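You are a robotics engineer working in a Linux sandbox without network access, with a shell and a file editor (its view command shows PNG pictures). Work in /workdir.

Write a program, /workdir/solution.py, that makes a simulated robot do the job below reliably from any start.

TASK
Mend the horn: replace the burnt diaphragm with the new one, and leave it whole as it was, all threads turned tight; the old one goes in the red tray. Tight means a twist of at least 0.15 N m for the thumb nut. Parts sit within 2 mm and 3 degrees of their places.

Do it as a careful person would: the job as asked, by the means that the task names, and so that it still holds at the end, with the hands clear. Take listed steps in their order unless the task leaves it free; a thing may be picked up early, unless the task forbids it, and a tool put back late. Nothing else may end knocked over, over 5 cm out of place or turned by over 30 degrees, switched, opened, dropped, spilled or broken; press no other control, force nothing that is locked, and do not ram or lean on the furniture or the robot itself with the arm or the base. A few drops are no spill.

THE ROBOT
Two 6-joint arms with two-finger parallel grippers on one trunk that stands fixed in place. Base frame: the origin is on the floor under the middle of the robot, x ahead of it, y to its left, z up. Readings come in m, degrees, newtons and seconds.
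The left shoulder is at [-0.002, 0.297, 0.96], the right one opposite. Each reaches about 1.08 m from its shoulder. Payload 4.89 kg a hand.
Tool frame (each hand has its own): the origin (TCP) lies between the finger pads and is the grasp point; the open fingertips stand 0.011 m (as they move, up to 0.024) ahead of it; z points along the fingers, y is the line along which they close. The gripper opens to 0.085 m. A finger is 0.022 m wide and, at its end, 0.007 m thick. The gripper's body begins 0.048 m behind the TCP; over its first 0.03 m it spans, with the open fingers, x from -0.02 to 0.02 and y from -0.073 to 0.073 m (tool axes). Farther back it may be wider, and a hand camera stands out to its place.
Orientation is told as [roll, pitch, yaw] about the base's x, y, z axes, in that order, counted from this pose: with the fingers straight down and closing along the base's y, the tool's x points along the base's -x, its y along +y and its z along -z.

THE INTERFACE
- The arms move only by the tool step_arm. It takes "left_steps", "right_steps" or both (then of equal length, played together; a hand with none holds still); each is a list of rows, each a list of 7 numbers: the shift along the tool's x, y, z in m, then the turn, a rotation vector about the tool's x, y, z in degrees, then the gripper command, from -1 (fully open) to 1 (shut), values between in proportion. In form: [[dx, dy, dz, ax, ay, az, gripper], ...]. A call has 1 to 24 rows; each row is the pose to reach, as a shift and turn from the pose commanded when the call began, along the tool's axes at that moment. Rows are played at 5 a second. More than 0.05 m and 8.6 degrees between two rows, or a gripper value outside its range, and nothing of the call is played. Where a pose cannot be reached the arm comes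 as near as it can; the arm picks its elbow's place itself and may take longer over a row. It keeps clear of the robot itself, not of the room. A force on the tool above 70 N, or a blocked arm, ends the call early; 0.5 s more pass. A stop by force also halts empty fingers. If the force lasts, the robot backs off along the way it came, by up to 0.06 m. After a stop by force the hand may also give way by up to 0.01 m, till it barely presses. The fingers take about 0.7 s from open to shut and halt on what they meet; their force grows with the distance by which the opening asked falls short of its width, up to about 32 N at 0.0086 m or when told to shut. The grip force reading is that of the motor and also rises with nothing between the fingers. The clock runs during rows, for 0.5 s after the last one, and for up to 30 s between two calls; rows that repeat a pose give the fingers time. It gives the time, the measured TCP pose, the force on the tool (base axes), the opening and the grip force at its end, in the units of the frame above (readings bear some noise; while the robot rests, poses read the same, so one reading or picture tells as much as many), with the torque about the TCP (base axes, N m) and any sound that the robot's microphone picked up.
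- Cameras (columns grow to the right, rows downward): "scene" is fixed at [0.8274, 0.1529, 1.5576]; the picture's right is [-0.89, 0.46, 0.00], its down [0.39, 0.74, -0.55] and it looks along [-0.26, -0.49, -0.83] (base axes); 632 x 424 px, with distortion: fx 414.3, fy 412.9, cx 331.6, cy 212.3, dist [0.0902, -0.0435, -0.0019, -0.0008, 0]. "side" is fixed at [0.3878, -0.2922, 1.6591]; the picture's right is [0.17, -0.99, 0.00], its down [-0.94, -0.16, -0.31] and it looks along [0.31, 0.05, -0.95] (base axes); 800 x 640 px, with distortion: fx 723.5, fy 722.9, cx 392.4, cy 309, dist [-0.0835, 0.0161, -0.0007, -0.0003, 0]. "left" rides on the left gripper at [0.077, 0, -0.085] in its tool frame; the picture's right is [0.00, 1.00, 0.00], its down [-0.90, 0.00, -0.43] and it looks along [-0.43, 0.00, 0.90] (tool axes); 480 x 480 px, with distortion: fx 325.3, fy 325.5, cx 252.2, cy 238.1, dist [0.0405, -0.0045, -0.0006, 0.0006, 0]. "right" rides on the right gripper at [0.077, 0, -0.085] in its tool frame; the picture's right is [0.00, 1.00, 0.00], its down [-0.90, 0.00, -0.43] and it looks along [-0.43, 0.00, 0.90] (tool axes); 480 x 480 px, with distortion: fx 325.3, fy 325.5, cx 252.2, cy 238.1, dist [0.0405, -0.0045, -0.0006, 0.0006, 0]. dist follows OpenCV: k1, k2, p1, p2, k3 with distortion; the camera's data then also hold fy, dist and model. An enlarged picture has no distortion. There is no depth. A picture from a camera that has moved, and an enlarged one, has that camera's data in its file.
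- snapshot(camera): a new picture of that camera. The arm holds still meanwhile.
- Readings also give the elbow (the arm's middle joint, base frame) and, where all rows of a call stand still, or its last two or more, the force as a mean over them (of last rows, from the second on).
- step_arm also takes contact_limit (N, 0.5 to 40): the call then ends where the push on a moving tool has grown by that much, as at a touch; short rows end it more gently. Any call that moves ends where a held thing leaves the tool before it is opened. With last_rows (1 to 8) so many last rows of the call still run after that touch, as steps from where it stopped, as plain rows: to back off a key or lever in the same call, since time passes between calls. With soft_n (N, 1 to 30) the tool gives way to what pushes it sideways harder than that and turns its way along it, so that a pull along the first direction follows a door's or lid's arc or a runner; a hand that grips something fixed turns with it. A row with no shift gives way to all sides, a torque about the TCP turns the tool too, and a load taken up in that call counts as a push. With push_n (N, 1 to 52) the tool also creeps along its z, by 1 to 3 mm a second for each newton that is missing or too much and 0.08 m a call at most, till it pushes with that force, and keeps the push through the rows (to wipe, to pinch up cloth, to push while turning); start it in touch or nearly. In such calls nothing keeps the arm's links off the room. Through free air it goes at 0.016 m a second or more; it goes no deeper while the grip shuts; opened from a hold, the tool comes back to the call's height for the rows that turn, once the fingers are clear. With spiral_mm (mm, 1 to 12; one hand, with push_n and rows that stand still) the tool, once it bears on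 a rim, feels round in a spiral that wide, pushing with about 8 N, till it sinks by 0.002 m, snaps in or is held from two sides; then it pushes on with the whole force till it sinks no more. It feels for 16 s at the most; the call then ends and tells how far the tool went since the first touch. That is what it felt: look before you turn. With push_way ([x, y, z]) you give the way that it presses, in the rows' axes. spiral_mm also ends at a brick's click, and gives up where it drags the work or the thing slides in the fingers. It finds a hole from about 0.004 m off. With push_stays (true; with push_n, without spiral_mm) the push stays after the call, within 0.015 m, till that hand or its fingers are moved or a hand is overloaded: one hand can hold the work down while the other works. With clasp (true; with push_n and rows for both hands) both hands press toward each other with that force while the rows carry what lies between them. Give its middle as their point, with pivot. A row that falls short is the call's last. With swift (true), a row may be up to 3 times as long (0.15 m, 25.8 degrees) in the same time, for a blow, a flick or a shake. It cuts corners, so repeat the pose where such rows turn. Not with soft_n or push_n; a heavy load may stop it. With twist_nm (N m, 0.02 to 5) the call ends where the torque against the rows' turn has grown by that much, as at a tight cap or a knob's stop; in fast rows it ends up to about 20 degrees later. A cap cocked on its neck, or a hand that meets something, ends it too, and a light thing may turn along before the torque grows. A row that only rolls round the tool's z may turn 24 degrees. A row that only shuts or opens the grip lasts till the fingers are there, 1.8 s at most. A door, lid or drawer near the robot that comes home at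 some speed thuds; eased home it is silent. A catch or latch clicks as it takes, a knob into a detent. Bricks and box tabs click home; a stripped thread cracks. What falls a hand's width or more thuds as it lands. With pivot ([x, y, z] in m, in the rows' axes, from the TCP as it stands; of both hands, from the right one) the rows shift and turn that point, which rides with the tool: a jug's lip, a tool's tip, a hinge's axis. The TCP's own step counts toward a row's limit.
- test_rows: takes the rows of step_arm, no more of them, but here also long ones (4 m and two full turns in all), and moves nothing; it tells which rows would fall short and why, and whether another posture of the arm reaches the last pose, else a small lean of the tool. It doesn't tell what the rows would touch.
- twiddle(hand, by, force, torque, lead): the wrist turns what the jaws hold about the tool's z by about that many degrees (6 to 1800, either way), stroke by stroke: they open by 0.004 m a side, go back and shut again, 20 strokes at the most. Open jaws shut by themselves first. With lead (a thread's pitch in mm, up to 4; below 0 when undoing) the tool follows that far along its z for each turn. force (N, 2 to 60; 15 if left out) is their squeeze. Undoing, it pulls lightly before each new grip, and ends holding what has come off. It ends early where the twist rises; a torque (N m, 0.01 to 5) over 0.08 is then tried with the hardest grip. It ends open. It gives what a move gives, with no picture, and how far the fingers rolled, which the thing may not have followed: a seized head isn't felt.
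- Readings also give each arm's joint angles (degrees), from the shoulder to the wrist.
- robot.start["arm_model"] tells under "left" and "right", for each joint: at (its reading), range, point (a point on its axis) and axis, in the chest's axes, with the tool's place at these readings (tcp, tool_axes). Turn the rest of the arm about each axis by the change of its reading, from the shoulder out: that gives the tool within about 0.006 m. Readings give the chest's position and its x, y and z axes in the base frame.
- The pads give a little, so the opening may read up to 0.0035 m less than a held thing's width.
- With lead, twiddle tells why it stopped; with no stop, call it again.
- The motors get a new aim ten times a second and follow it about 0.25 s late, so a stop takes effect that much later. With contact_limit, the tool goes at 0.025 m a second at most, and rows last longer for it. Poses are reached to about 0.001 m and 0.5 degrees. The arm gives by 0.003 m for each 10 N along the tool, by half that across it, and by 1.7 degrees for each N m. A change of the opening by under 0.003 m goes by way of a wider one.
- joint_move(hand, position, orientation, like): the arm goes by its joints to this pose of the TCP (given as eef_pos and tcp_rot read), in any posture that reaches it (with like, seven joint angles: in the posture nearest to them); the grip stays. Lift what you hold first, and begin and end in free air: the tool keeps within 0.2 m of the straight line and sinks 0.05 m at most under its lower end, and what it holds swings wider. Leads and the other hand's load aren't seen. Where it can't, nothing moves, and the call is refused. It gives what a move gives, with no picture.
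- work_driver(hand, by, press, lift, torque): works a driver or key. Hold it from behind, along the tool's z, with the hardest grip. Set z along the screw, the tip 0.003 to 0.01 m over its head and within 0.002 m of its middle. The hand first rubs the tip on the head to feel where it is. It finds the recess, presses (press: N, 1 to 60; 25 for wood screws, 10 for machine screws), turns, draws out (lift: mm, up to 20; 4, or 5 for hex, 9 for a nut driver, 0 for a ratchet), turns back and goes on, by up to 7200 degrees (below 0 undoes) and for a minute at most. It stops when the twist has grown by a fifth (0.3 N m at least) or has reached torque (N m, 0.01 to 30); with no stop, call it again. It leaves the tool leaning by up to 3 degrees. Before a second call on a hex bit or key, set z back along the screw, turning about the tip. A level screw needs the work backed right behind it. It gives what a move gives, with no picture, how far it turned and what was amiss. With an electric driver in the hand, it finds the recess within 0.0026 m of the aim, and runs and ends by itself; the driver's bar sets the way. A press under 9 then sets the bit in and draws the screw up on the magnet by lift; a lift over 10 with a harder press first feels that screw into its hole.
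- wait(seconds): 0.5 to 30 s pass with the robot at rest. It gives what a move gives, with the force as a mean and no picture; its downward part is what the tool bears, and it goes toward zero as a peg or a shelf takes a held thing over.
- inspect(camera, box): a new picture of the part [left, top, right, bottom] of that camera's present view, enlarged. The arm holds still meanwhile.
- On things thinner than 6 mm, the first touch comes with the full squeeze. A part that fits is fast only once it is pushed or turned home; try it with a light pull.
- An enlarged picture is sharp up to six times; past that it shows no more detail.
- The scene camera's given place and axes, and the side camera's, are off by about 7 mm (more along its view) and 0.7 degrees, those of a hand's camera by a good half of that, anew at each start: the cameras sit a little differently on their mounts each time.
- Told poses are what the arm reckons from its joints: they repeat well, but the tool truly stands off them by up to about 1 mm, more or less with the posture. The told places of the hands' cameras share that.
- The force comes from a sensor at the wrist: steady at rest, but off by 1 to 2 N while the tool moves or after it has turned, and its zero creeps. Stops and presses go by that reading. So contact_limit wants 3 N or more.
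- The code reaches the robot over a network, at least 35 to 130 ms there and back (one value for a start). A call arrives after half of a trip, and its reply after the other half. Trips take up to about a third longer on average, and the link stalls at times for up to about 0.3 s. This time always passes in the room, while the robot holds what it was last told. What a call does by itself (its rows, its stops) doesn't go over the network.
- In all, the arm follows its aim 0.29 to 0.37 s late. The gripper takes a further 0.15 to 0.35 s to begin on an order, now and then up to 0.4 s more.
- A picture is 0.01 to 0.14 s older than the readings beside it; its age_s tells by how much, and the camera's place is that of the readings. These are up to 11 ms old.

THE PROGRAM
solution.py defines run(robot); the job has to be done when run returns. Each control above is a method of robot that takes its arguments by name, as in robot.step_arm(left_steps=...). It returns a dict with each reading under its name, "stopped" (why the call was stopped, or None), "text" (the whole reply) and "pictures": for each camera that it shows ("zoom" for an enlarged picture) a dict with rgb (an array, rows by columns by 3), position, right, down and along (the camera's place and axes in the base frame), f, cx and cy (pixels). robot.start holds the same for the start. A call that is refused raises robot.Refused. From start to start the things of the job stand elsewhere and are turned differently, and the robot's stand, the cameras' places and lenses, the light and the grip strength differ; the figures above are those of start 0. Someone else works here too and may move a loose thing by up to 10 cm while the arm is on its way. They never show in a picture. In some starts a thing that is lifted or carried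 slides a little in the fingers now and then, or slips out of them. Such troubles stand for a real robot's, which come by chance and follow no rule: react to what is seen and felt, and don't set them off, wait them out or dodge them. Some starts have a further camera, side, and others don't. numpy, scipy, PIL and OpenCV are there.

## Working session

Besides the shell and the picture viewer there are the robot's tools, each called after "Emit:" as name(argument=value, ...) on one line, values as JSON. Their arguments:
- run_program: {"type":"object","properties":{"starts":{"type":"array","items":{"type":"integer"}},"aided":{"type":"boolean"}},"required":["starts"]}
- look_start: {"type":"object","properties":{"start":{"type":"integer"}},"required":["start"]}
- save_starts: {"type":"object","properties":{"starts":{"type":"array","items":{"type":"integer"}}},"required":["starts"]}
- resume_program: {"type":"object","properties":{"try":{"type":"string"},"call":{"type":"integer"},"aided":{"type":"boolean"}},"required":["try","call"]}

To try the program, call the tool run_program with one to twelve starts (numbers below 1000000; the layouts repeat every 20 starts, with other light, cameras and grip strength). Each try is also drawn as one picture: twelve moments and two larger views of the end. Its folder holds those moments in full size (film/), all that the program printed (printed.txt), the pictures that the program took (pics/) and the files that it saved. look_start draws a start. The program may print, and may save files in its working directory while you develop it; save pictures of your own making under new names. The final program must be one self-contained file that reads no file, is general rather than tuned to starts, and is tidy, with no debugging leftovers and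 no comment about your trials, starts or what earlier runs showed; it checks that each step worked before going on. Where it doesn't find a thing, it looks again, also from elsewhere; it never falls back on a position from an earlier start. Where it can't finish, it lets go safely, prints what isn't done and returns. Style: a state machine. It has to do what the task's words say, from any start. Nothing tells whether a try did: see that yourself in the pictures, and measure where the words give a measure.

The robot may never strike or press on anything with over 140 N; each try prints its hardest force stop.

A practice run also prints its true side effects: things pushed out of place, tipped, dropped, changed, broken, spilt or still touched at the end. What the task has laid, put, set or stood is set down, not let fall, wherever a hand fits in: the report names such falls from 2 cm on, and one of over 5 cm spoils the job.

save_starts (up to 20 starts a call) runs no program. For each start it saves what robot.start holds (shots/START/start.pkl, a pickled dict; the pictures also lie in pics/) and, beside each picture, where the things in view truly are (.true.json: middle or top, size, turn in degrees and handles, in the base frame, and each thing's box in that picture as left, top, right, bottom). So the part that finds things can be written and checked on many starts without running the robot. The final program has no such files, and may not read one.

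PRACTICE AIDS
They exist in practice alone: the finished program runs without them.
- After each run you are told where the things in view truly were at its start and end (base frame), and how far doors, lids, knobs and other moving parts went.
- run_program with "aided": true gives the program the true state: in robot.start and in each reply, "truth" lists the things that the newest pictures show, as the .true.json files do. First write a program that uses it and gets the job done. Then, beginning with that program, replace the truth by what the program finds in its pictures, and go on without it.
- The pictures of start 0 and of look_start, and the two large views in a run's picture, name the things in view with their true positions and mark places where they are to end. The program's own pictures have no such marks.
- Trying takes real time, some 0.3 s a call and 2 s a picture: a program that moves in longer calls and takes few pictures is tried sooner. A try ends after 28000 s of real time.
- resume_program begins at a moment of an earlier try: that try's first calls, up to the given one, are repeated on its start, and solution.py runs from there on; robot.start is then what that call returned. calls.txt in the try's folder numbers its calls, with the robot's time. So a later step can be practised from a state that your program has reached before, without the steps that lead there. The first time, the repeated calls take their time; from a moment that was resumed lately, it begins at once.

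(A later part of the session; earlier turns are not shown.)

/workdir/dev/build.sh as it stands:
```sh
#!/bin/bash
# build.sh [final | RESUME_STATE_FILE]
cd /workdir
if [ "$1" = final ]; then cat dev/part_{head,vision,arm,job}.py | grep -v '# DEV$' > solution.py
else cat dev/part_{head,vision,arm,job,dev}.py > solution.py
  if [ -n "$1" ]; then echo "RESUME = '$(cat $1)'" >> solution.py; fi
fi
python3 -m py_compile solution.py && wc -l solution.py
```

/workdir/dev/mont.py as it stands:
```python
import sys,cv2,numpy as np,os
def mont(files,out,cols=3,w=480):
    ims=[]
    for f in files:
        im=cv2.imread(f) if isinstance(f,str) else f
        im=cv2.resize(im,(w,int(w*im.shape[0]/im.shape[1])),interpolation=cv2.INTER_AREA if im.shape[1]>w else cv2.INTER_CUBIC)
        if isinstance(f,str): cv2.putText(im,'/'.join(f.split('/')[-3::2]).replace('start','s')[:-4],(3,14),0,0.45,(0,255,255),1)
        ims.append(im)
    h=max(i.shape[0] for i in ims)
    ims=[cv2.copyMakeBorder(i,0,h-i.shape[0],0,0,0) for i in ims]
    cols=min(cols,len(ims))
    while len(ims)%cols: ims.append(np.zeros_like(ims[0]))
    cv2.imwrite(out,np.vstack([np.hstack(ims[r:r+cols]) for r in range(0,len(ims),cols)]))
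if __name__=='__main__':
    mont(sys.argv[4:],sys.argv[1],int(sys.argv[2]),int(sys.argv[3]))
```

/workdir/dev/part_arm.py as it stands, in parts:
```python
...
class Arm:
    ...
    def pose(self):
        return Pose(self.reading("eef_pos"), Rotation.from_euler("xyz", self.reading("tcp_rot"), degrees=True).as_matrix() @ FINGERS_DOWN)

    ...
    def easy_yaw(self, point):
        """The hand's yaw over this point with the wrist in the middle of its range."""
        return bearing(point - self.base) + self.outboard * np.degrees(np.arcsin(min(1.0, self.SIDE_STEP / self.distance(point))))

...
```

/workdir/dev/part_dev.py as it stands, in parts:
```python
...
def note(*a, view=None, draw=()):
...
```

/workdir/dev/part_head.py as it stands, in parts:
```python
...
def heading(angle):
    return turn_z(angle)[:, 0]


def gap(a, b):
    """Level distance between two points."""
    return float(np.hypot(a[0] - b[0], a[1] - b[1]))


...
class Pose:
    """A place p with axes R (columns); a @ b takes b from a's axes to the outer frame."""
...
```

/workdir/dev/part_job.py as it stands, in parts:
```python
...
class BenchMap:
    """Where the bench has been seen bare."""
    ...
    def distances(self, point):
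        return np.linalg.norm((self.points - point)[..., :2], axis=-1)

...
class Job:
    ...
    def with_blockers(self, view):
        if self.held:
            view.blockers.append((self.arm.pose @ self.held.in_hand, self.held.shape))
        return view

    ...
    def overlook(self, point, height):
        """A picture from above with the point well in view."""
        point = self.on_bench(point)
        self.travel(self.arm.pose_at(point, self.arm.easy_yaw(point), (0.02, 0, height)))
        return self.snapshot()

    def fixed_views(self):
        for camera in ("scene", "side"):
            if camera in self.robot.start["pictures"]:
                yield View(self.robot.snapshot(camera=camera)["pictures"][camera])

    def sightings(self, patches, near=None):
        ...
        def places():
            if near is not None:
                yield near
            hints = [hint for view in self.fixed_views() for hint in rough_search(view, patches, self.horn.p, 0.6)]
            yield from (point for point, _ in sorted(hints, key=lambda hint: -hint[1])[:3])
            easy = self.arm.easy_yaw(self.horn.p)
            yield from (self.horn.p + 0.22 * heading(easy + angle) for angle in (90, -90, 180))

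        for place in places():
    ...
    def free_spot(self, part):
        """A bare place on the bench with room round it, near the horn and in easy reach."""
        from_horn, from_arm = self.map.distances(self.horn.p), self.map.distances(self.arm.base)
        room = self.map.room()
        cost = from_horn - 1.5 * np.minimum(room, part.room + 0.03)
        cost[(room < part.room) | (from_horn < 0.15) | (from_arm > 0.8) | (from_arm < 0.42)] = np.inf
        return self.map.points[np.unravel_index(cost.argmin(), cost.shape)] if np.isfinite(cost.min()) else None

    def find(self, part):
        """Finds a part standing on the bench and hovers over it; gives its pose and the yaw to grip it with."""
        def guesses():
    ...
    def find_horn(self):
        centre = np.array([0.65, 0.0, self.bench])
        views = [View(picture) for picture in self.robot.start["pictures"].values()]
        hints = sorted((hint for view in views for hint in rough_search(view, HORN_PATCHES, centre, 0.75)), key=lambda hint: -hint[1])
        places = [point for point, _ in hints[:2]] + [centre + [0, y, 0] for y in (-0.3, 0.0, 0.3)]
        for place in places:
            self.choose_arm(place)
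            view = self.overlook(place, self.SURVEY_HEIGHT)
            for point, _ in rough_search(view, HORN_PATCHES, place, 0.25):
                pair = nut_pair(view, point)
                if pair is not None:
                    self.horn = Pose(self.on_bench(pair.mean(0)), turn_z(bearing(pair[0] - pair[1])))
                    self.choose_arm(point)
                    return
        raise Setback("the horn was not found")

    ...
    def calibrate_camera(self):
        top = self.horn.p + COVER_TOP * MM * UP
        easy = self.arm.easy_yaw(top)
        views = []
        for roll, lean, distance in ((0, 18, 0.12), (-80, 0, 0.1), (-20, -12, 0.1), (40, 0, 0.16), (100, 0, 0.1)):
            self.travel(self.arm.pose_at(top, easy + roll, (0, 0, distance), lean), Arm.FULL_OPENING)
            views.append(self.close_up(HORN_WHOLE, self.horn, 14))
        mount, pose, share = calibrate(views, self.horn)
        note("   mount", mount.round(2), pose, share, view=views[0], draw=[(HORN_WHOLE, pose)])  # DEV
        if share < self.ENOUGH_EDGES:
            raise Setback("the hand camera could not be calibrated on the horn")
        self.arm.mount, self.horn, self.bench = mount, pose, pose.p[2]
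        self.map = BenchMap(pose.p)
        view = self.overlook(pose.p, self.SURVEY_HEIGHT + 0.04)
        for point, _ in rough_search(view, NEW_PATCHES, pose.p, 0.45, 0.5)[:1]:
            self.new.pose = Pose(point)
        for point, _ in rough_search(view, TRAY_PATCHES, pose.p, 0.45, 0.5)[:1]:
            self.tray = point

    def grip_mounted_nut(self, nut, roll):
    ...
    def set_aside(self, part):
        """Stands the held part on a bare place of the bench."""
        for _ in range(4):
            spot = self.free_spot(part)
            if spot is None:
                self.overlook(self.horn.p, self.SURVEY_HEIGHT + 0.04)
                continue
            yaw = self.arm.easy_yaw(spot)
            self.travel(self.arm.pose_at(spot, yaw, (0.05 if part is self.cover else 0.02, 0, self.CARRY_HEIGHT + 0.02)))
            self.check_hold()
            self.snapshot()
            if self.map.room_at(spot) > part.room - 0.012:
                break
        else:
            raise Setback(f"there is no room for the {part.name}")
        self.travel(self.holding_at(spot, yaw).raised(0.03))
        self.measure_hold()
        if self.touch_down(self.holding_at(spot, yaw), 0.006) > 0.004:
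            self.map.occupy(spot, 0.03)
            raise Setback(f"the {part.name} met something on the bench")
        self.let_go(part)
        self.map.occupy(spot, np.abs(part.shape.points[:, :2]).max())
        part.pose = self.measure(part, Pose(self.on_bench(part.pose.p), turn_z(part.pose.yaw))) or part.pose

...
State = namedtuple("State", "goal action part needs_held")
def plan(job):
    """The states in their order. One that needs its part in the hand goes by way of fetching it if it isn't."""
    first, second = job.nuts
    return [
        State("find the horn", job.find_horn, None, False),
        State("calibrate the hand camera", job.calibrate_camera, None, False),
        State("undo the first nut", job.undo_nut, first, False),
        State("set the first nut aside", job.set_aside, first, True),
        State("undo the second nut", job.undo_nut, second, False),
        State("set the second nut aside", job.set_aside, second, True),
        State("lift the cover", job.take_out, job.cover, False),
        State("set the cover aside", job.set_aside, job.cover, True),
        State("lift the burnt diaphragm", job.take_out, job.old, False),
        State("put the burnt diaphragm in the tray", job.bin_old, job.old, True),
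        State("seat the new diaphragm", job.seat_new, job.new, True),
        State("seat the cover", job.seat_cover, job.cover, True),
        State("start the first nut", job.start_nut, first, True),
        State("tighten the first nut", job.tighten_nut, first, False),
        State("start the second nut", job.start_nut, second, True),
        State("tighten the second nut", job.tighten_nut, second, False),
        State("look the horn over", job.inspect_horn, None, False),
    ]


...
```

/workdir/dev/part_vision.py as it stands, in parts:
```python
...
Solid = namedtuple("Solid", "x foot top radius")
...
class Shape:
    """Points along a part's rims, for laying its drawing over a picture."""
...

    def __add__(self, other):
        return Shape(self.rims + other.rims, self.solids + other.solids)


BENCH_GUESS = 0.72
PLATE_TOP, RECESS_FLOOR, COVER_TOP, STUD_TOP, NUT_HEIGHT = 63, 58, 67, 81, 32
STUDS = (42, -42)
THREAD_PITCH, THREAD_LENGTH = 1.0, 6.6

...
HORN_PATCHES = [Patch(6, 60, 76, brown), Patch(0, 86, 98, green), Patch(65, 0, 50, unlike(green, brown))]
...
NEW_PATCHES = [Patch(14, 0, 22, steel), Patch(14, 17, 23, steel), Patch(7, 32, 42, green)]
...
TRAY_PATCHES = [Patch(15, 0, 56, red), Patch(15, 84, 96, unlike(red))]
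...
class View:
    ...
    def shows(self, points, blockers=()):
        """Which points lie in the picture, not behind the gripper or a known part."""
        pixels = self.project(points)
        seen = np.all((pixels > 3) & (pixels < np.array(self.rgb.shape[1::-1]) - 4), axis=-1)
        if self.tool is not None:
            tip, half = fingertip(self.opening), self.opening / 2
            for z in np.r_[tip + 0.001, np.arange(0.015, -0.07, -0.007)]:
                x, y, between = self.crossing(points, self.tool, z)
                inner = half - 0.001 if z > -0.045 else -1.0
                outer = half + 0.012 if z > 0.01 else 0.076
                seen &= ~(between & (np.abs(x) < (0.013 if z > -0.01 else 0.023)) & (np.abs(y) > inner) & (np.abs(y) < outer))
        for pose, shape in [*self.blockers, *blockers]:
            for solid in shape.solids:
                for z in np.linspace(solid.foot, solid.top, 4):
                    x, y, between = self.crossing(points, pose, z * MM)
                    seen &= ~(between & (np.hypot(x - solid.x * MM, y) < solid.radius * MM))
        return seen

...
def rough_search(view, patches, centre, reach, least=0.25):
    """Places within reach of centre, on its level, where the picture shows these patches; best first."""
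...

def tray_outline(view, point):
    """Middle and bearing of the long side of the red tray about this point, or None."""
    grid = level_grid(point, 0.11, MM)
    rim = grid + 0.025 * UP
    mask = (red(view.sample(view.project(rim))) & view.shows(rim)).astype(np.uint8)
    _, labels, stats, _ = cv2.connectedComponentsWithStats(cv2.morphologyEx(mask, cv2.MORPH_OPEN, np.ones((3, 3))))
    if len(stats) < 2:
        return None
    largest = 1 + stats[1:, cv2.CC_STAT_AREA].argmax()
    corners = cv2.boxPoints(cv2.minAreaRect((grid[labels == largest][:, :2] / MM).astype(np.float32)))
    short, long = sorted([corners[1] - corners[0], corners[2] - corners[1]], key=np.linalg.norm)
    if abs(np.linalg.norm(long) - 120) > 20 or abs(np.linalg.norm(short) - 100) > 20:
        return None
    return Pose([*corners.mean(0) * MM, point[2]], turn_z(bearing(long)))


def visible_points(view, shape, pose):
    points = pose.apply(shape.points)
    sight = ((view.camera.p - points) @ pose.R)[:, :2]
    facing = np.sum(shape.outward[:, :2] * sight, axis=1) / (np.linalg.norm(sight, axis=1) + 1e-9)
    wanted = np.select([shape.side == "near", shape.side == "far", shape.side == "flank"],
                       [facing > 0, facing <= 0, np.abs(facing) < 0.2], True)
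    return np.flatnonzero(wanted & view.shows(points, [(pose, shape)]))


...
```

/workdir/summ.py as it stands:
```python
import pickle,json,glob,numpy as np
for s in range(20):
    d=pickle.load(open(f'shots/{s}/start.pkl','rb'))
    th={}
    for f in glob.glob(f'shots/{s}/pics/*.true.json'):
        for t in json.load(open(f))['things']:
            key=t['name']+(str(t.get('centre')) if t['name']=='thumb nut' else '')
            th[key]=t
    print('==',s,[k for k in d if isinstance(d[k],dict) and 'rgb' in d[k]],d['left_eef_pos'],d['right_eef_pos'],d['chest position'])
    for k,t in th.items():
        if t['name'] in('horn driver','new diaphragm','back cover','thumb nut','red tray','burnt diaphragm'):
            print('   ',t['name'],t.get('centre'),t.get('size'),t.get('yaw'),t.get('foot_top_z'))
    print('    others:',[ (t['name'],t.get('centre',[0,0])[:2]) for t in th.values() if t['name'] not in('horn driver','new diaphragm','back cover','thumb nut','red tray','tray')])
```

View /workdir/runs/010_start0/film.png

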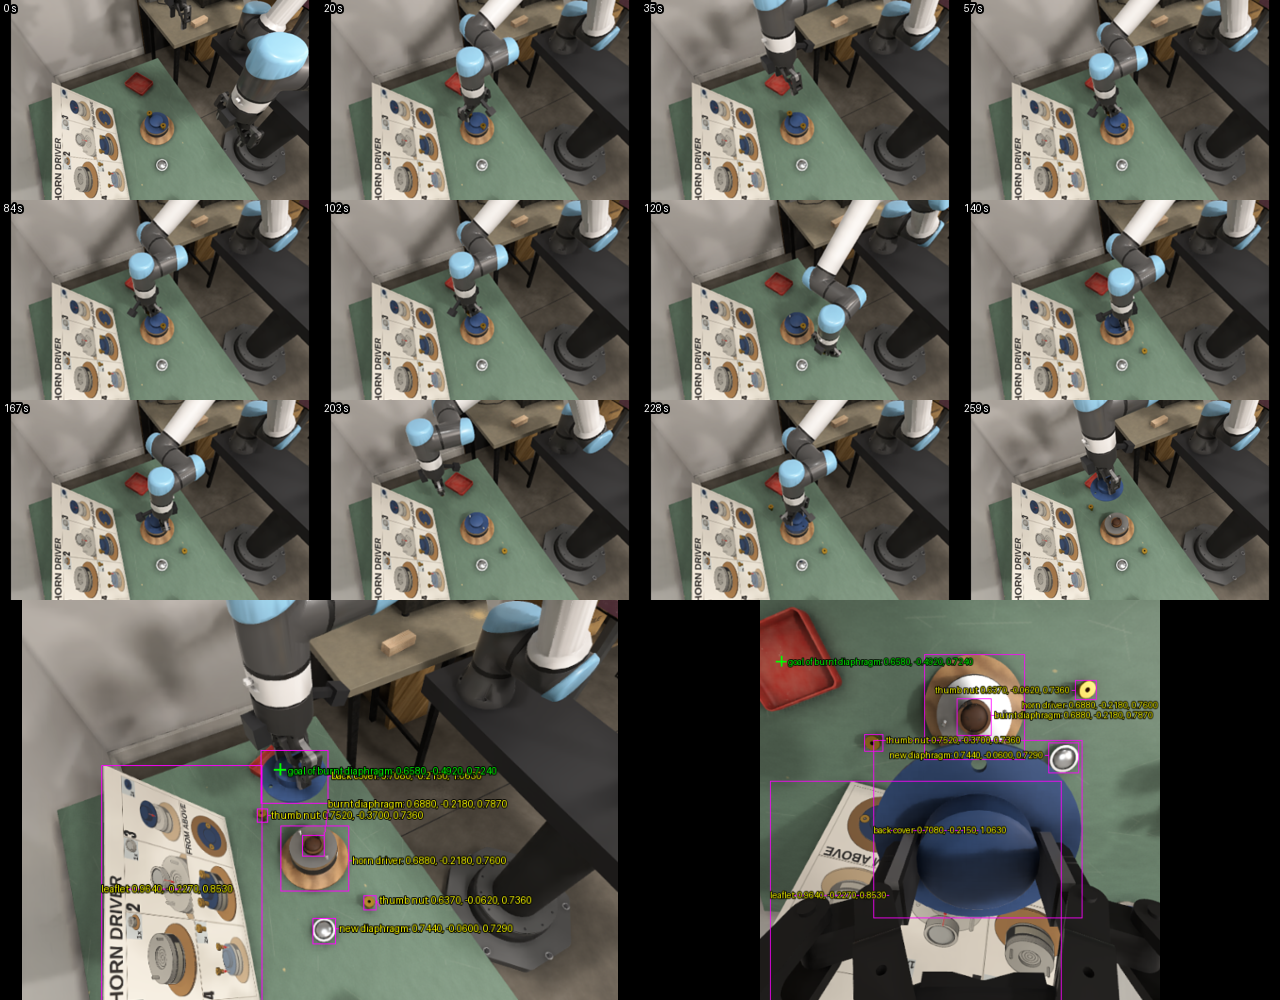

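View /workdir/pics/m.png

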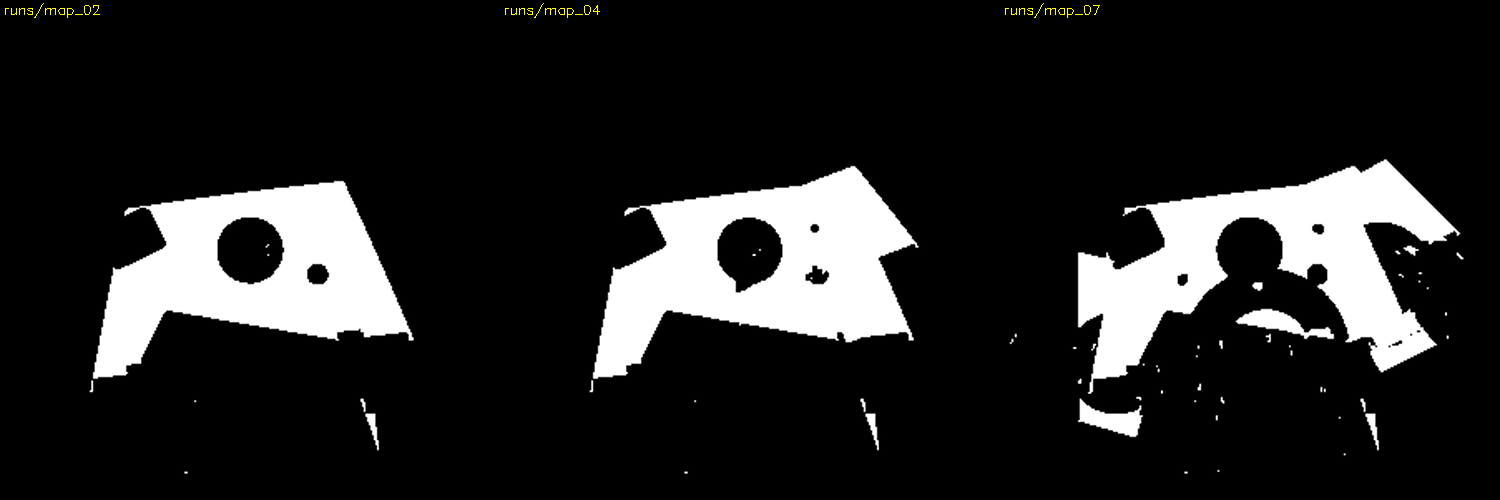

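```bash
cd /workdir; python3 - <<'E'
p='dev/part_vision.py'; s=open(p).read()
s=s.replace('''    def __add__(self, other):
        return Shape(self.rims + other.rims, self.solids + other.solids)
''','''    def __add__(self, other):
        return Shape(self.rims + other.rims, self.solids + other.solids)

    def hull(self, margin):
        """Solids that hide all of the part and a margin (mm) round it."""
        discs = [Solid(rim.x, rim.z, rim.z, rim.radius) for rim in self.rims]
        return [solid._replace(radius=solid.radius + margin) for solid in self.solids + discs]
''')
s=s.replace('''        for pose, shape in [*self.blockers, *blockers]:
            for solid in shape.solids:
                for z in np.linspace(solid.foot, solid.top, 4):''','''        for pose, solids in [*self.blockers, *blockers]:
            for solid in solids:
                for z in np.unique(np.linspace(solid.foot, solid.top, 4)):''')
s=s.replace("view.shows(points, [(pose, shape)])","view.shows(points, [(pose, shape.solids)])")
open(p,'w').write(s)
p='dev/part_job.py'; s=open(p).read()
s=s.replace("view.blockers.append((self.arm.pose @ self.held.in_hand, self.held.shape))","view.blockers.append((self.arm.pose @ self.held.in_hand, self.held.shape.hull(2.5)))")
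s=s.replace('''        cost[(room < part.room) | (from_horn < 0.15) | (from_arm > 0.8) | (from_arm < 0.42)] = np.inf
''','''        cost[(room < part.room) | (from_horn < 0.15) | (from_arm > 0.8) | (from_arm < 0.42)] = np.inf
        kept = self.free_spot(self.cover) if part in self.nuts and self.cover in self.mounted else None
        if kept is not None:
            cost[self.map.distances(kept) < self.cover.room + 0.03] += 1.0
''')
s=s.replace('''        for _ in range(4):
            spot = self.free_spot(part)
            if spot is None:
                self.overlook(self.horn.p, self.SURVEY_HEIGHT + 0.04)
                continue
''','''        outlooks = itertools.cycle(self.outlooks())
        for _ in range(6):
            spot = self.free_spot(part)
            if spot is None:
                self.overlook(next(outlooks), self.SURVEY_HEIGHT)
                continue
''')
s=s.replace('''            easy = self.arm.easy_yaw(self.horn.p)
            yield from (self.horn.p + 0.22 * heading(easy + angle) for angle in (90, -90, 180))
''','''            yield from self.outlooks()
''')
s=s.replace('''    def fixed_views(self):''','''    def outlooks(self):
        """Places round the horn from which to look over the bench."""
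        easy = self.arm.easy_yaw(self.horn.p)
        return [self.horn.p + reach * heading(easy + angle) for reach, angle in ((0.22, 100), (0.1, 180), (0.22, -100))]

    def fixed_views(self):''')
s=s.replace('''        self.map = BenchMap(pose.p)
        view = self.overlook(pose.p, self.SURVEY_HEIGHT + 0.04)
        for point, _ in rough_search(view, NEW_PATCHES, pose.p, 0.45, 0.5)[:1]:
            self.new.pose = Pose(point)
        for point, _ in rough_search(view, TRAY_PATCHES, pose.p, 0.45, 0.5)[:1]:
            self.tray = point
''','''
    def survey_bench(self):
        """Maps the bare bench and notes where the new diaphragm and the tray seem to be."""
        self.map = BenchMap(self.horn.p)
        views = [self.overlook(place, self.SURVEY_HEIGHT + 0.04) for place in self.outlooks()]
        for point, _ in best_hints(views, NEW_PATCHES, self.horn.p, 0.45, 0.5)[:1]:
            self.new.pose = Pose(point)
        for point, _ in best_hints(views, TRAY_PATCHES, self.horn.p, 0.45, 0.5)[:1]:
            self.tray = point
        note("   survey", self.new.pose, self.tray, best_hints(views, NEW_PATCHES, self.horn.p, 0.45, 0.4))  # DEV
''')
s=s.replace('''            hints = [hint for view in self.fixed_views() for hint in rough_search(view, patches, self.horn.p, 0.6)]
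            yield from (point for point, _ in sorted(hints, key=lambda hint: -hint[1])[:3])
''','''            yield from (point for point, _ in best_hints(self.fixed_views(), patches, self.horn.p, 0.6)[:3])
''')
s=s.replace('''        hints = sorted((hint for view in views for hint in rough_search(view, HORN_PATCHES, centre, 0.75)), key=lambda hint: -hint[1])
        places = [point for point, _ in hints[:2]] +''','''        places = [point for point, _ in best_hints(views, HORN_PATCHES, centre, 0.75)[:2]] +''')
s=s.replace('''        State("undo the first nut"''','''        State("survey the bench", job.survey_bench, None, False),
        State("undo the first nut"''')
open(p,'w').write(s)
p='dev/part_vision.py'; s=open(p).read()
s=s.replace('''def tray_outline(''','''def best_hints(views, patches, centre, reach, least=0.25):
    """What the rough search finds in any of these views; best first, each place once."""
    hints = sorted((hint for view in views for hint in rough_search(view, patches, centre, reach, least)), key=lambda hint: -hint[1])
    return [hint for i, hint in enumerate(hints) if all(gap(hint[0], other[0]) > 0.04 for other in hints[:i])]


def tray_outline(''')
open(p,'w').write(s)
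# state index shift for the old state file
import pickle,zlib,base64
d=pickle.loads(zlib.decompress(base64.b64decode(open('runs/010_start0/state_0090.txt').read()))); d['index']+=1
open('dev/state_tmp.txt','w').write(base64.b64encode(zlib.compress(pickle.dumps(d))).decode())
E
dev/build.sh; python3 summ.py | head -60
```

```text
1350 solution.py
== 0 [] [0.5603, 0.0201, 1.0414] [0.4517, -0.4672, 1.0529] [0.0003, -0.0001, 0.96]
    horn driver [0.688, -0.218, 0.76] [0.156, 0.156, 0.081] -73.0 [0.72, 0.801]
    new diaphragm [0.744, -0.06, 0.729] [0.046, 0.046, 0.019] 29.0 [0.72, 0.739]
    back cover [0.688, -0.218, 0.794] [0.102, 0.102, 0.022] -73.0 [0.783, 0.805]
    thumb nut [0.676, -0.178, 0.803] [0.024, 0.024, 0.032] -73.0 [0.787, 0.819]
    thumb nut [0.7, -0.258, 0.803] [0.024, 0.024, 0.032] -73.0 [0.787, 0.819]
    red tray [0.658, -0.492, 0.732] [0.12, 0.1, 0.025] -64.0 [0.72, 0.745]
    others: [('electric cross screwdriver', [0.717, 0.214]), ('way bar (green end pushed in: it drives in; red: o', [0.717, 0.209]), ('electric cross screwdriver shaft', [0.717, 0.215]), ('cross screwdriver', [0.801, 0.215]), ('tool block', [0.76, 0.215]), ('woofer screw', [0.575, 0.309]), ('dome tweeter', [0.658, 0.312])]
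== 1 [] [0.5601, 0.0211, 1.0374] [0.4725, -0.482, 1.0848] [-0.0001, -0.0001, 0.96]
    horn driver [0.82, -0.279, 0.76] [0.156, 0.156, 0.081] -109.0 [0.72, 0.801]
    new diaphragm [0.685, -0.032, 0.729] [0.046, 0.046, 0.019] -143.0 [0.72, 0.739]
    back cover [0.82, -0.279, 0.794] [0.102, 0.102, 0.022] -109.0 [0.783, 0.805]
    thumb nut [0.833, -0.239, 0.803] [0.024, 0.024, 0.032] -109.0 [0.787, 0.819]
    thumb nut [0.806, -0.319, 0.803] [0.024, 0.024, 0.032] -109.0 [0.787, 0.819]
    others: [('electric cross screwdriver', [0.767, 0.214]), ('way bar (green end pushed in: it drives in; red: o', [0.767, 0.209]), ('electric cross screwdriver shaft', [0.767, 0.215]), ('cross screwdriver', [0.851, 0.215]), ('woofer screw', [0.625, 0.309]), ('tool block', [0.81, 0.215]), ('dome tweeter', [0.708, 0.312])]
== 2 [] [0.5149, 0.5028, 1.0072] [0.4703, 0.0544, 0.9876] [0.0001, 0.0001, 0.96]
    horn driver [0.626, 0.324, 0.76] [0.156, 0.156, 0.081] -93.0 [0.72, 0.801]
    new diaphragm [0.884, 0.356, 0.729] [0.046, 0.046, 0.019] -54.0 [0.72, 0.739]
    back cover [0.626, 0.324, 0.794] [0.102, 0.102, 0.022] -93.0 [0.783, 0.805]
    thumb nut [0.628, 0.366, 0.803] [0.024, 0.024, 0.032] -93.0 [0.787, 0.819]
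    thumb nut [0.624, 0.282, 0.803] [0.024, 0.024, 0.032] -93.0 [0.787, 0.819]
    others: [('electric cross screwdriver', [0.391, 0.694]), ('way bar (green end pushed in: it drives in; red: o', [0.394, 0.69]), ('cross screwdriver', [0.45, 0.754]), ('electric cross screwdriver shaft', [0.391, 0.694]), ('tool block', [0.421, 0.725]), ('dome tweeter', [0.28, 0.721]), ('woofer screw', [0.223, 0.66])]
== 3 [] [0.5553, 0.0737, 1.0317] [0.5436, -0.343, 1.0746] [0.0001, 0.0, 0.96]
    horn driver [0.719, -0.129, 0.76] [0.156, 0.156, 0.081] -77.0 [0.72, 0.801]
    new diaphragm [0.806, 0.022, 0.729] [0.046, 0.046, 0.019] 49.0 [0.72, 0.739]
    back cover [0.719, -0.129, 0.794] [0.102, 0.102, 0.022] -77.0 [0.783, 0.805]
    thumb nut [0.71, -0.088, 0.803] [0.024, 0.024, 0.032] -77.0 [0.787, 0.819]
    thumb nut [0.729, -0.17, 0.803] [0.024, 0.024, 0.032] -77.0 [0.787, 0.819]
    red tray [0.705, -0.427, 0.732] [0.12, 0.1, 0.025] -75.0 [0.72, 0.745]
    others: [('electric cross screwdriver', [0.717, 0.264]), ('way bar (green end pushed in: it drives in; red: o', [0.717, 0.259]), ('electric cross screwdriver shaft', [0.717, 0.265]), ('cross screwdriver', [0.801, 0.265]), ('tool block', [0.76, 0.265]), ('woofer screw', [0.575, 0.359]), ('dome tweeter', [0.658, 0.362])]
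== 4 [] [0.4303, 0.456, 1.0499] [0.56, 0.0108, 1.0836] [-0.0, -0.0001, 0.9599]
    horn driver [0.518, 0.393, 0.76] [0.156, 0.156, 0.081] -8.0 [0.72, 0.801]
    new diaphragm [0.571, 0.633, 0.729] [0.046, 0.046, 0.019] 100.0 [0.72, 0.739]
    back cover [0.518, 0.393, 0.794] [0.102, 0.102, 0.022] -8.0 [0.783, 0.805]
    thumb nut [0.477, 0.399, 0.803] [0.024, 0.024, 0.032] -8.0 [0.787, 0.819]
    thumb nut [0.56, 0.387, 0.803] [0.024, 0.024, 0.032] -8.0 [0.787, 0.819]
    red tray [0.694, 0.205, 0.732] [0.12, 0.1, 0.025] -55.0 [0.72, 0.745]
    others: [('electric cross screwdriver', [0.25, 0.694]), ('way bar (green end pushed in: it drives in; red: o', [0.253, 0.69]), ('cross screwdriver', [0.308, 0.754]), ('electric cross screwdriver shaft', [0.249, 0.694]), ('tool block', [0.279, 0.725])]
== 5 [] [0.5962, 0.0657, 1.0554] [0.6084, -0.4349, 1.0811] [0.0, -0.0, 0.9599]
    horn driver [0.635, -0.188, 0.76] [0.156, 0.156, 0.081] -77.0 [0.72, 0.801]
    new diaphragm [0.858, -0.059, 0.729] [0.046, 0.046, 0.019] 66.0 [0.72, 0.739]
    back cover [0.635, -0.188, 0.794] [0.102, 0.102, 0.022] -77.0 [0.783, 0.805]
    thumb nut [0.626, -0.147, 0.803] [0.024, 0.024, 0.032] -77.0 [0.787, 0.819]
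    thumb nut [0.644, -0.229, 0.803] [0.024, 0.024, 0.032] -77.0 [0.787, 0.819]
    red tray [0.797, -0.442, 0.732] [0.12, 0.1, 0.025] -63.0 [0.72, 0.745]
    others: [('electric cross screwdriver', [0.717, 0.264]), ('way bar (green end pushed in: it drives in; red: o', [0.717, 0.259]), ('cross screwdriver', [0.801, 0.265]), ('electric cross screwdriver shaft', [0.717, 0.265]), ('tool block', [0.76, 0.265]), ('dome tweeter', [0.658, 0.362])]
== 6 [] [0.6662, 0.0404, 0.9853] [0.4723, -0.5166, 0.9926] [-0.0001, -0.0001, 0.9599]
    horn driver [0.664, -0.297, 0.76] [0.156, 0.156, 0.081] -92.0 [0.72, 0.801]
    new diaphragm [0.686, -0.07, 0.729] [0.046, 0.046, 0.019] 82.0 [0.72, 0.739]
    back cover [0.664, -0.297, 0.794] [0.102, 0.102, 0.022] -92.0 [0.783, 0.805]
    thumb nut [0.666, -0.255, 0.803] [0.024, 0.024, 0.032] -92.0 [0.787, 0.819]
    thumb nut [0.662, -0.339, 0.803] [0.024, 0.024, 0.032] -92.0 [0.787, 0.819]
    red tray [0.753, -0.47, 0.732] [0.12, 0.1, 0.025] -69.0 [0.72, 0.745]
    others: [('electric cross screwdriver', [0.667, 0.214]), ('way bar (green end pushed in: it drives in; red: o', [0.667, 0.209]), ('cross screwdriver', [0.751, 0.215]), ('electric cross screwdriver shaft', [0.667, 0.215]), ('tool block', [0.71, 0.215]), ('dome tweeter', [0.608, 0.312]), ('woofer screw', [0.525, 0.343]), ('square woofer', [0.74, 0.372])]
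== 7 [] [0.6031, 0.06, 1.0372] [0.4612, -0.5266, 1.0873] [0.0, -0.0001, 0.9599]
    horn driver [0.662, -0.26, 0.76] [0.156, 0.156, 0.081] -88.0 [0.72, 0.801]
    new diaphragm [0.607, -0.134, 0.729] [0.046, 0.046, 0.019] 169.0 [0.72, 0.739]
    back cover [0.662, -0.26, 0.794] [0.102, 0.102, 0.022] -88.0 [0.783, 0.805]
    thumb nut [0.661, -0.218, 0.803] [0.024, 0.024, 0.032] -88.0 [0.787, 0.819]
    thumb nut [0.663, -0.302, 0.803] [0.024, 0.024, 0.032] -88.0 [0.787, 0.819]
Traceback (most recent call last):
  File "/workdir/summ.py", line 12, in <module>
    print('   ',t['name'],t.get('centre'),t.get('size'),t.get('yaw'),t.get('foot_top_z'))
    ~~~~~^^^^^^^^^^^^^^^^^^^^^^^^^^^^^^^^^^^^^^^^^^^^^^^^^^^^^^^^^^^^^^^^^^^^^^^^^^^^^^^^
BrokenPipeError: [Errno 32] Broken pipe
```

```bash
cd /workdir; dev/build.sh dev/state_tmp.txt
```

```text
1351 solution.py
```

Emit:
resume_program(try="010_start0", call=90)

```text
start 0: the program ran to its end; ended at 693 s after 280 calls; force stops 0; side effects: none; picture: runs/011_start0/film.png
truly, at the start (base frame, m): horn driver middle [0.688, -0.218, 0.76], turned -73.0 degrees; new diaphragm middle [0.744, -0.06, 0.729], turned 29.0 degrees; back cover middle [0.688, -0.218, 0.794], turned -73.0 degrees; thumb nut middle [0.676, -0.178, 0.803], turned -73.0 degrees; thumb nut middle [0.7, -0.258, 0.803], turned -73.0 degrees; tray top [0.658, -0.492, 0.724], turned -64.0 degrees; electric cross screwdriver middle [0.717, 0.214, 0.879], turned 0.0 degrees; way bar (green end pushed in: it drives in; red: o middle [0.717, 0.209, 0.828], slid to 0.005 (shut -0.005, open 0.005); electric cross screwdriver shaft middle [0.717, 0.215, 0.775], turned to 0.0 degrees (shut 0.0, open 360.0); cross screwdriver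 middle [0.801, 0.215, 0.821], turned 0.0 degrees; red tray middle [0.658, -0.492, 0.732], turned -64.0 degrees; tool block middle [0.76, 0.215, 0.755], turned 0.0 degrees; woofer screw middle [0.575, 0.309, 0.742], turned -90.0 degrees; dome tweeter middle [0.658, 0.312, 0.734], turned -90.0 degrees
truly, at the end (base frame, m): horn driver middle [0.688, -0.218, 0.76], turned -73.0 degrees; new diaphragm middle [0.688, -0.218, 0.787], turned -48.0 degrees; back cover middle [0.688, -0.217, 0.794], turned -72.0 degrees; thumb nut middle [0.752, -0.37, 0.736], turned 163.0 degrees; thumb nut middle [0.572, -0.106, 0.736], turned -163.0 degrees; burnt diaphragm middle [0.657, -0.493, 0.733], turned 26.0 degrees; tray top [0.658, -0.492, 0.724], turned -64.0 degrees; electric cross screwdriver middle [0.717, 0.214, 0.879], turned 0.0 degrees; way bar (green end pushed in: it drives in; red: o middle [0.717, 0.209, 0.828], slid to 0.005 (shut -0.005, open 0.005); electric cross screwdriver shaft middle [0.717, 0.215, 0.775], turned to 0.0 degrees (shut 0.0, open 360.0); cross screwdriver middle [0.801, 0.215, 0.821], turned 0.0 degrees; tool block middle [0.76, 0.215, 0.755], turned 0.0 degrees; leaflet middle [0.964, -0.227, 0.853], turned -100.0 degrees
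truly, parts that move: way bar (green end pushed in: it drives in; red: o slides from -5 (shut) to 5 (open) mm: 5 at the start, 5 to 5 on the way, 5 at the end; electric cross screwdriver shaft turns from 0 (shut) to 360 (open) degrees: 0 at the start, 0 to 0 on the way, 0 at the end
5) 0.91 0.24 #47
   horn (688.0 -216.3 720.6|0.0 -0.0 y-73.0) 0.99 0.65 #48
   horn (688.0 -216.5 720.9|0.0 -0.0 y-73.4) 0.91 0.24 #49
While trying to start the first nut: the horn was not found
   REPLY ['chest position: [0.0003, -0.0001, 0.96]', 'chest axes: [[1.0, 0.0, 0.0], [0.0, 1.0, 0.0], [0.0, 0.0, 1.0]]'] 0.0239 calls 291
== 13 start the first nut t=543.0 calls=291
   horn (688.0 -216.6 720.9|0.0 -0.0 y-73.3) 0.89 0.23 #50
   horn (687.8 -216.4 720.7|0.0 -0.0 y-72.7) 1.00 0.62 #51
   horn (688.1 -216.5 720.9|0.0 -0.0 y-73.3) 0.92 0.23 #52
   horn (687.5 -216.5 720.6|0.0 -0.0 y-73.0) 1.00 0.50 #53
   horn (687.7 -216.5 720.9|0.0 -0.0 y-73.5) 0.89 0.20 #54
   horn (687.7 -216.4 720.7|0.0 -0.0 y-72.6) 1.00 0.64 #55
   horn (688.1 -216.8 720.8|0.0 -0.0 y-73.3) 0.89 0.23 #56
   horn (687.8 -216.5 720.8|0.0 -0.0 y-72.8) 1.00 0.49 #57
   horn (687.8 -216.7 720.9|0.0 -0.0 y-73.4) 0.93 0.24 #58
   horn (687.9 -216.5 720.6|0.0 -0.0 y-73.0) 0.98 0.55 #59
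   horn (687.9 -216.6 720.7|0.0 -0.0 y-73.4) 0.91 0.21 #60
While trying to start the first nut: the horn was not found
   REPLY ['chest position: [0.0003, -0.0001, 0.96]', 'chest axes: [[1.0, 0.0, 0.0], [0.0, 1.0, 0.0], [0.0, 0.0, 1.0]]'] 0.0239 calls 325
== 13 start the first nut t=609.1 calls=325
   horn (687.8 -216.7 720.8|0.0 -0.0 y-73.4) 0.92 0.23 #61
   horn (687.7 -216.5 720.6|0.0 -0.0 y-72.6) 1.00 0.65 #62
   horn (688.0 -216.4 720.8|0.0 -0.0 y-73.3) 0.93 0.23 #63
   horn (687.8 -216.4 720.7|0.0 -0.0 y-72.9) 1.00 0.51 #64
   horn (688.1 -216.6 720.8|0.0 -0.0 y-73.2) 0.92 0.24 #65
   horn (687.6 -216.7 720.5|0.0 -0.0 y-72.7) 1.00 0.58 #66
   horn (688.0 -216.4 720.8|0.0 -0.0 y-73.3) 0.92 0.24 #67
   horn (688.0 -216.5 720.7|0.0 -0.0 y-72.8) 1.00 0.54 #68
   horn (687.6 -216.6 720.8|0.0 -0.0 y-73.3) 0.92 0.23 #69
   horn (687.8 -216.9 720.6|0.0 -0.0 y-72.9) 0.98 0.58 #70
   horn (687.7 -216.4 720.8|0.0 -0.0 y-73.4) 0.89 0.21 #71
While trying to start the first nut: the horn was not found
   REPLY ['chest position: [0.0003, -0.0001, 0.96]', 'chest axes: [[1.0, 0.0, 0.0], [0.0, 1.0, 0.0], [0.0, 0.0, 1.0]]'] 0.0239 calls 359
   hold thumb nut 1 expected (-0.1 0.0 44.0|0.1 -0.1 y-82.3) tight (-0.5 0.4 44.0|0.1 -0.1 y-82.3) 1.00 free (-0.5 0.4 43.9|0.1 -0.3 y-82.3) 1.00 #72
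   touch -0.30 xy off [-0.1  0.1] [0.8, 0.3, 0.9] 
   measure thumb nut 1 (571.8 -104.9 720.6|0.0 0.0 y101.9) 0.98 #73
Not done: start the first nut; tighten the first nut; start the second nut; tighten the second nut; look the horn over
```

```bash
cd /workdir; ls runs; head -60 runs/011_start0/printed.txt | cut -c1-220
```

```text
002_start0
003_start0
004_start0
005_start0
006_start0
007_start0
008_start0
009_start0
010_start0
011_start0
== 8 set the cover aside t=227.9 calls=90
   hold back cover expected (-0.2 0.0 27.1|0.2 0.0 y-0.1) tight (-0.3 0.5 27.2|0.2 0.0 y0.0) 0.90 free (-0.2 0.5 27.1|0.2 0.1 y0.0) 0.89 #1
   touch -0.10 xy off [-0.1 -0.3] [0.1, 0.3, 0.3] 
   measure back cover (659.7 26.4 721.0|0.0 -0.0 y26.7) 0.94 #2
== 9 lift the burnt diaphragm t=243.4 calls=101
   horn (688.4 -217.2 720.4|0.0 -0.0 y-72.9) 0.98 0.67 #3
== 10 put the burnt diaphragm in the tray t=259.2 calls=109
   hold burnt diaphragm expected (0.0 0.0 28.6|0.1 -0.2 y-0.1) tight (-0.1 -0.0 28.8|0.1 -0.2 y-0.1) 0.90 free (-0.1 0.0 29.0|0.1 -0.1 y-0.1) 0.91 #4
   touch -0.30 xy off [-0.1 -0.2] [-0.6, -0.2, 0.0] 
   measure burnt diaphragm (657.7 -492.2 724.6|0.0 0.0 y0.0) 1.00 #5
== 11 seat the new diaphragm t=276.8 calls=121
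   measure new diaphragm (743.9 -59.0 720.7|0.0 0.0 y-0.0) 1.00 #6
   horn (688.4 -216.7 720.6|0.0 -0.0 y-73.5) 0.99 0.24 #7
   horn (688.1 -217.3 720.5|0.0 -0.0 y-72.9) 1.00 0.54 #8
   horn (688.4 -217.1 720.7|0.0 -0.0 y-73.0) 0.99 0.27 #9
   hold new diaphragm expected (-0.1 0.0 28.6|0.1 -0.0 y3.3) tight (-0.6 -0.0 28.7|0.1 -0.0 y3.3) 0.92 free (-0.7 -0.0 28.9|0.1 -0.2 y3.3) 0.92 #10
   touch 4.20 xy off [0.1 0.5] [-0.2, -0.5, -1.1] 
   touch 3.90 xy off [ 0.3 -0.2] [-0.5, -0.1, 0.4] 
   touch -0.00 xy off [ 0.2 -0.2] [0.4, 0.7, 1.6] 
   measure new diaphragm (688.1 -217.0 778.5|0.0 -0.0 y-73.0) 0.97 #11
== 12 seat the cover t=329.1 calls=156
   measure back cover (659.5 26.5 721.0|0.0 -0.0 y26.7) 0.94 #12
   horn (688.3 -216.8 720.8|0.0 -0.0 y-72.8) 1.00 0.24 #13
   horn (687.9 -217.2 720.6|0.0 -0.0 y-72.9) 1.00 0.57 #14
   horn (688.1 -217.2 720.8|0.0 -0.0 y-72.8) 1.00 0.24 #15
   horn (688.1 -216.9 720.6|0.0 -0.0 y-72.8) 1.00 0.56 #16
   horn (688.2 -217.0 720.7|0.0 -0.0 y-72.8) 1.00 0.24 #17
   horn (687.9 -217.2 720.5|0.0 -0.0 y-72.9) 1.00 0.51 #18
   horn (688.3 -217.0 720.8|0.0 -0.0 y-72.8) 1.00 0.24 #19
   horn (687.7 -217.2 720.6|0.0 -0.0 y-73.8) 1.00 0.54 #20
   horn (688.5 -216.8 720.6|0.0 -0.0 y-72.8) 1.00 0.24 #21
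While trying to seat the cover: the horn was not found
   REPLY ['chest position: [0.0003, -0.0001, 0.96]', 'chest axes: [[1.0, 0.0, 0.0], [0.0, 1.0, 0.0], [0.0, 0.0, 1.0]]'] 0.056 calls 195
== 12 seat the cover t=388.2 calls=195
   horn (688.5 -216.9 720.7|0.0 -0.0 y-72.9) 1.00 0.24 #22
   horn (687.8 -217.2 720.6|0.0 -0.0 y-72.8) 1.00 0.55 #23
   horn (688.2 -217.0 720.8|0.0 -0.0 y-72.8) 1.00 0.24 #24
   horn (688.0 -217.2 720.6|0.0 -0.0 y-72.8) 1.00 0.56 #25
   horn (688.2 -216.9 720.8|0.0 -0.0 y-72.8) 1.00 0.24 #26
   horn (688.0 -217.0 720.7|0.0 -0.0 y-72.9) 1.00 0.62 #27
   horn (688.3 -216.9 720.7|0.0 -0.0 y-72.6) 1.00 0.24 #28
   horn (687.9 -217.2 720.6|0.0 -0.0 y-74.0) 1.00 0.60 #29
   horn (688.4 -216.9 720.8|0.0 -0.0 y-72.8) 1.00 0.24 #30
While trying to seat the cover: the horn was not found
   REPLY ['chest position: [0.0003, -0.0001, 0.96]', 'chest axes: [[1.0, 0.0, 0.0], [0.0, 1.0, 0.0], [0.0, 0.0, 1.0]]'] 0.056 calls 225
== 12 seat the cover t=429.1 calls=225
   horn (688.4 -216.8 720.9|0.0 -0.0 y-72.8) 1.00 0.24 #31
   horn (687.9 -217.0 720.5|0.0 -0.0 y-72.8) 1.00 0.61 #32
   horn (688.1 -217.0 720.5|0.0 -0.0 y-72.9) 1.00 0.24 #33
   horn (688.1 -217.1 720.5|0.0 -0.0 y-72.9) 1.00 0.54 #34
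   horn (688.1 -217.1 720.7|0.0 -0.0 y-72.4) 1.00 0.31 #35
   hold back cover expected (0.4 0.0 26.7|0.0 0.1 y0.0) tight (-0.7 -0.3 26.9|-0.0 0.1 y0.1) 0.98 free (-0.8 -0.3 27.1|0.1 -0.1 y0.1) 0.98 #36
   touch 0.40 xy off [-0.1 -0.1] [0.2, -0.2, -0.2] 
   horn (688.2 -216.6 720.5|0.0 -0.0 y-72.4) 0.96 0.56 #37
== 13 start the first nut t=459.5 calls=248
   measure thumb nut 1 (636.9 -61.2 720.6|0.0 0.0 y103.3) 1.00 #38
   horn (688.1 -216.5 720.9|0.0 -0.0 y-73.4) 0.87 0.23 #39
   horn (687.6 -216.3 720.6|0.0 -0.0 y-72.7) 1.00 0.55 #40
   horn (688.0 -216.4 720.8|0.0 -0.0 y-73.2) 0.95 0.23 #41
   horn (687.8 -216.4 720.5|0.0 -0.0 y-72.6) 1.00 0.55 #42
```

```bash
cd /workdir; R=runs/011_start0; python3 dev/mont.py pics/m.png 3 560 $R/ov_007.jpg $R/ov_008.jpg $R/ov_013.jpg $R/ov_020.jpg $R/ov_039.jpg $R/ov_040.jpg; python3 -c "
import cv2; print(cv2.imread('$R/ov_007.jpg').shape)"; ls $R/pics | head -30
```

```text
(480, 480, 3)
120_right.json
120_right.png
123_zoom.json
123_zoom.png
129_zoom.json
129_zoom.png
133_zoom.json
133_zoom.png
141_right.json
141_right.png
142_zoom.json
142_zoom.png
151_zoom.json
151_zoom.png
155_zoom.json
155_zoom.png
164_zoom.json
164_zoom.png
168_right.json
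168_right.png
170_zoom.json
170_zoom.png
173_zoom.json
173_zoom.png
177_zoom.json
177_zoom.png
189_zoom.json
189_zoom.png
194_zoom.json
194_zoom.png
```

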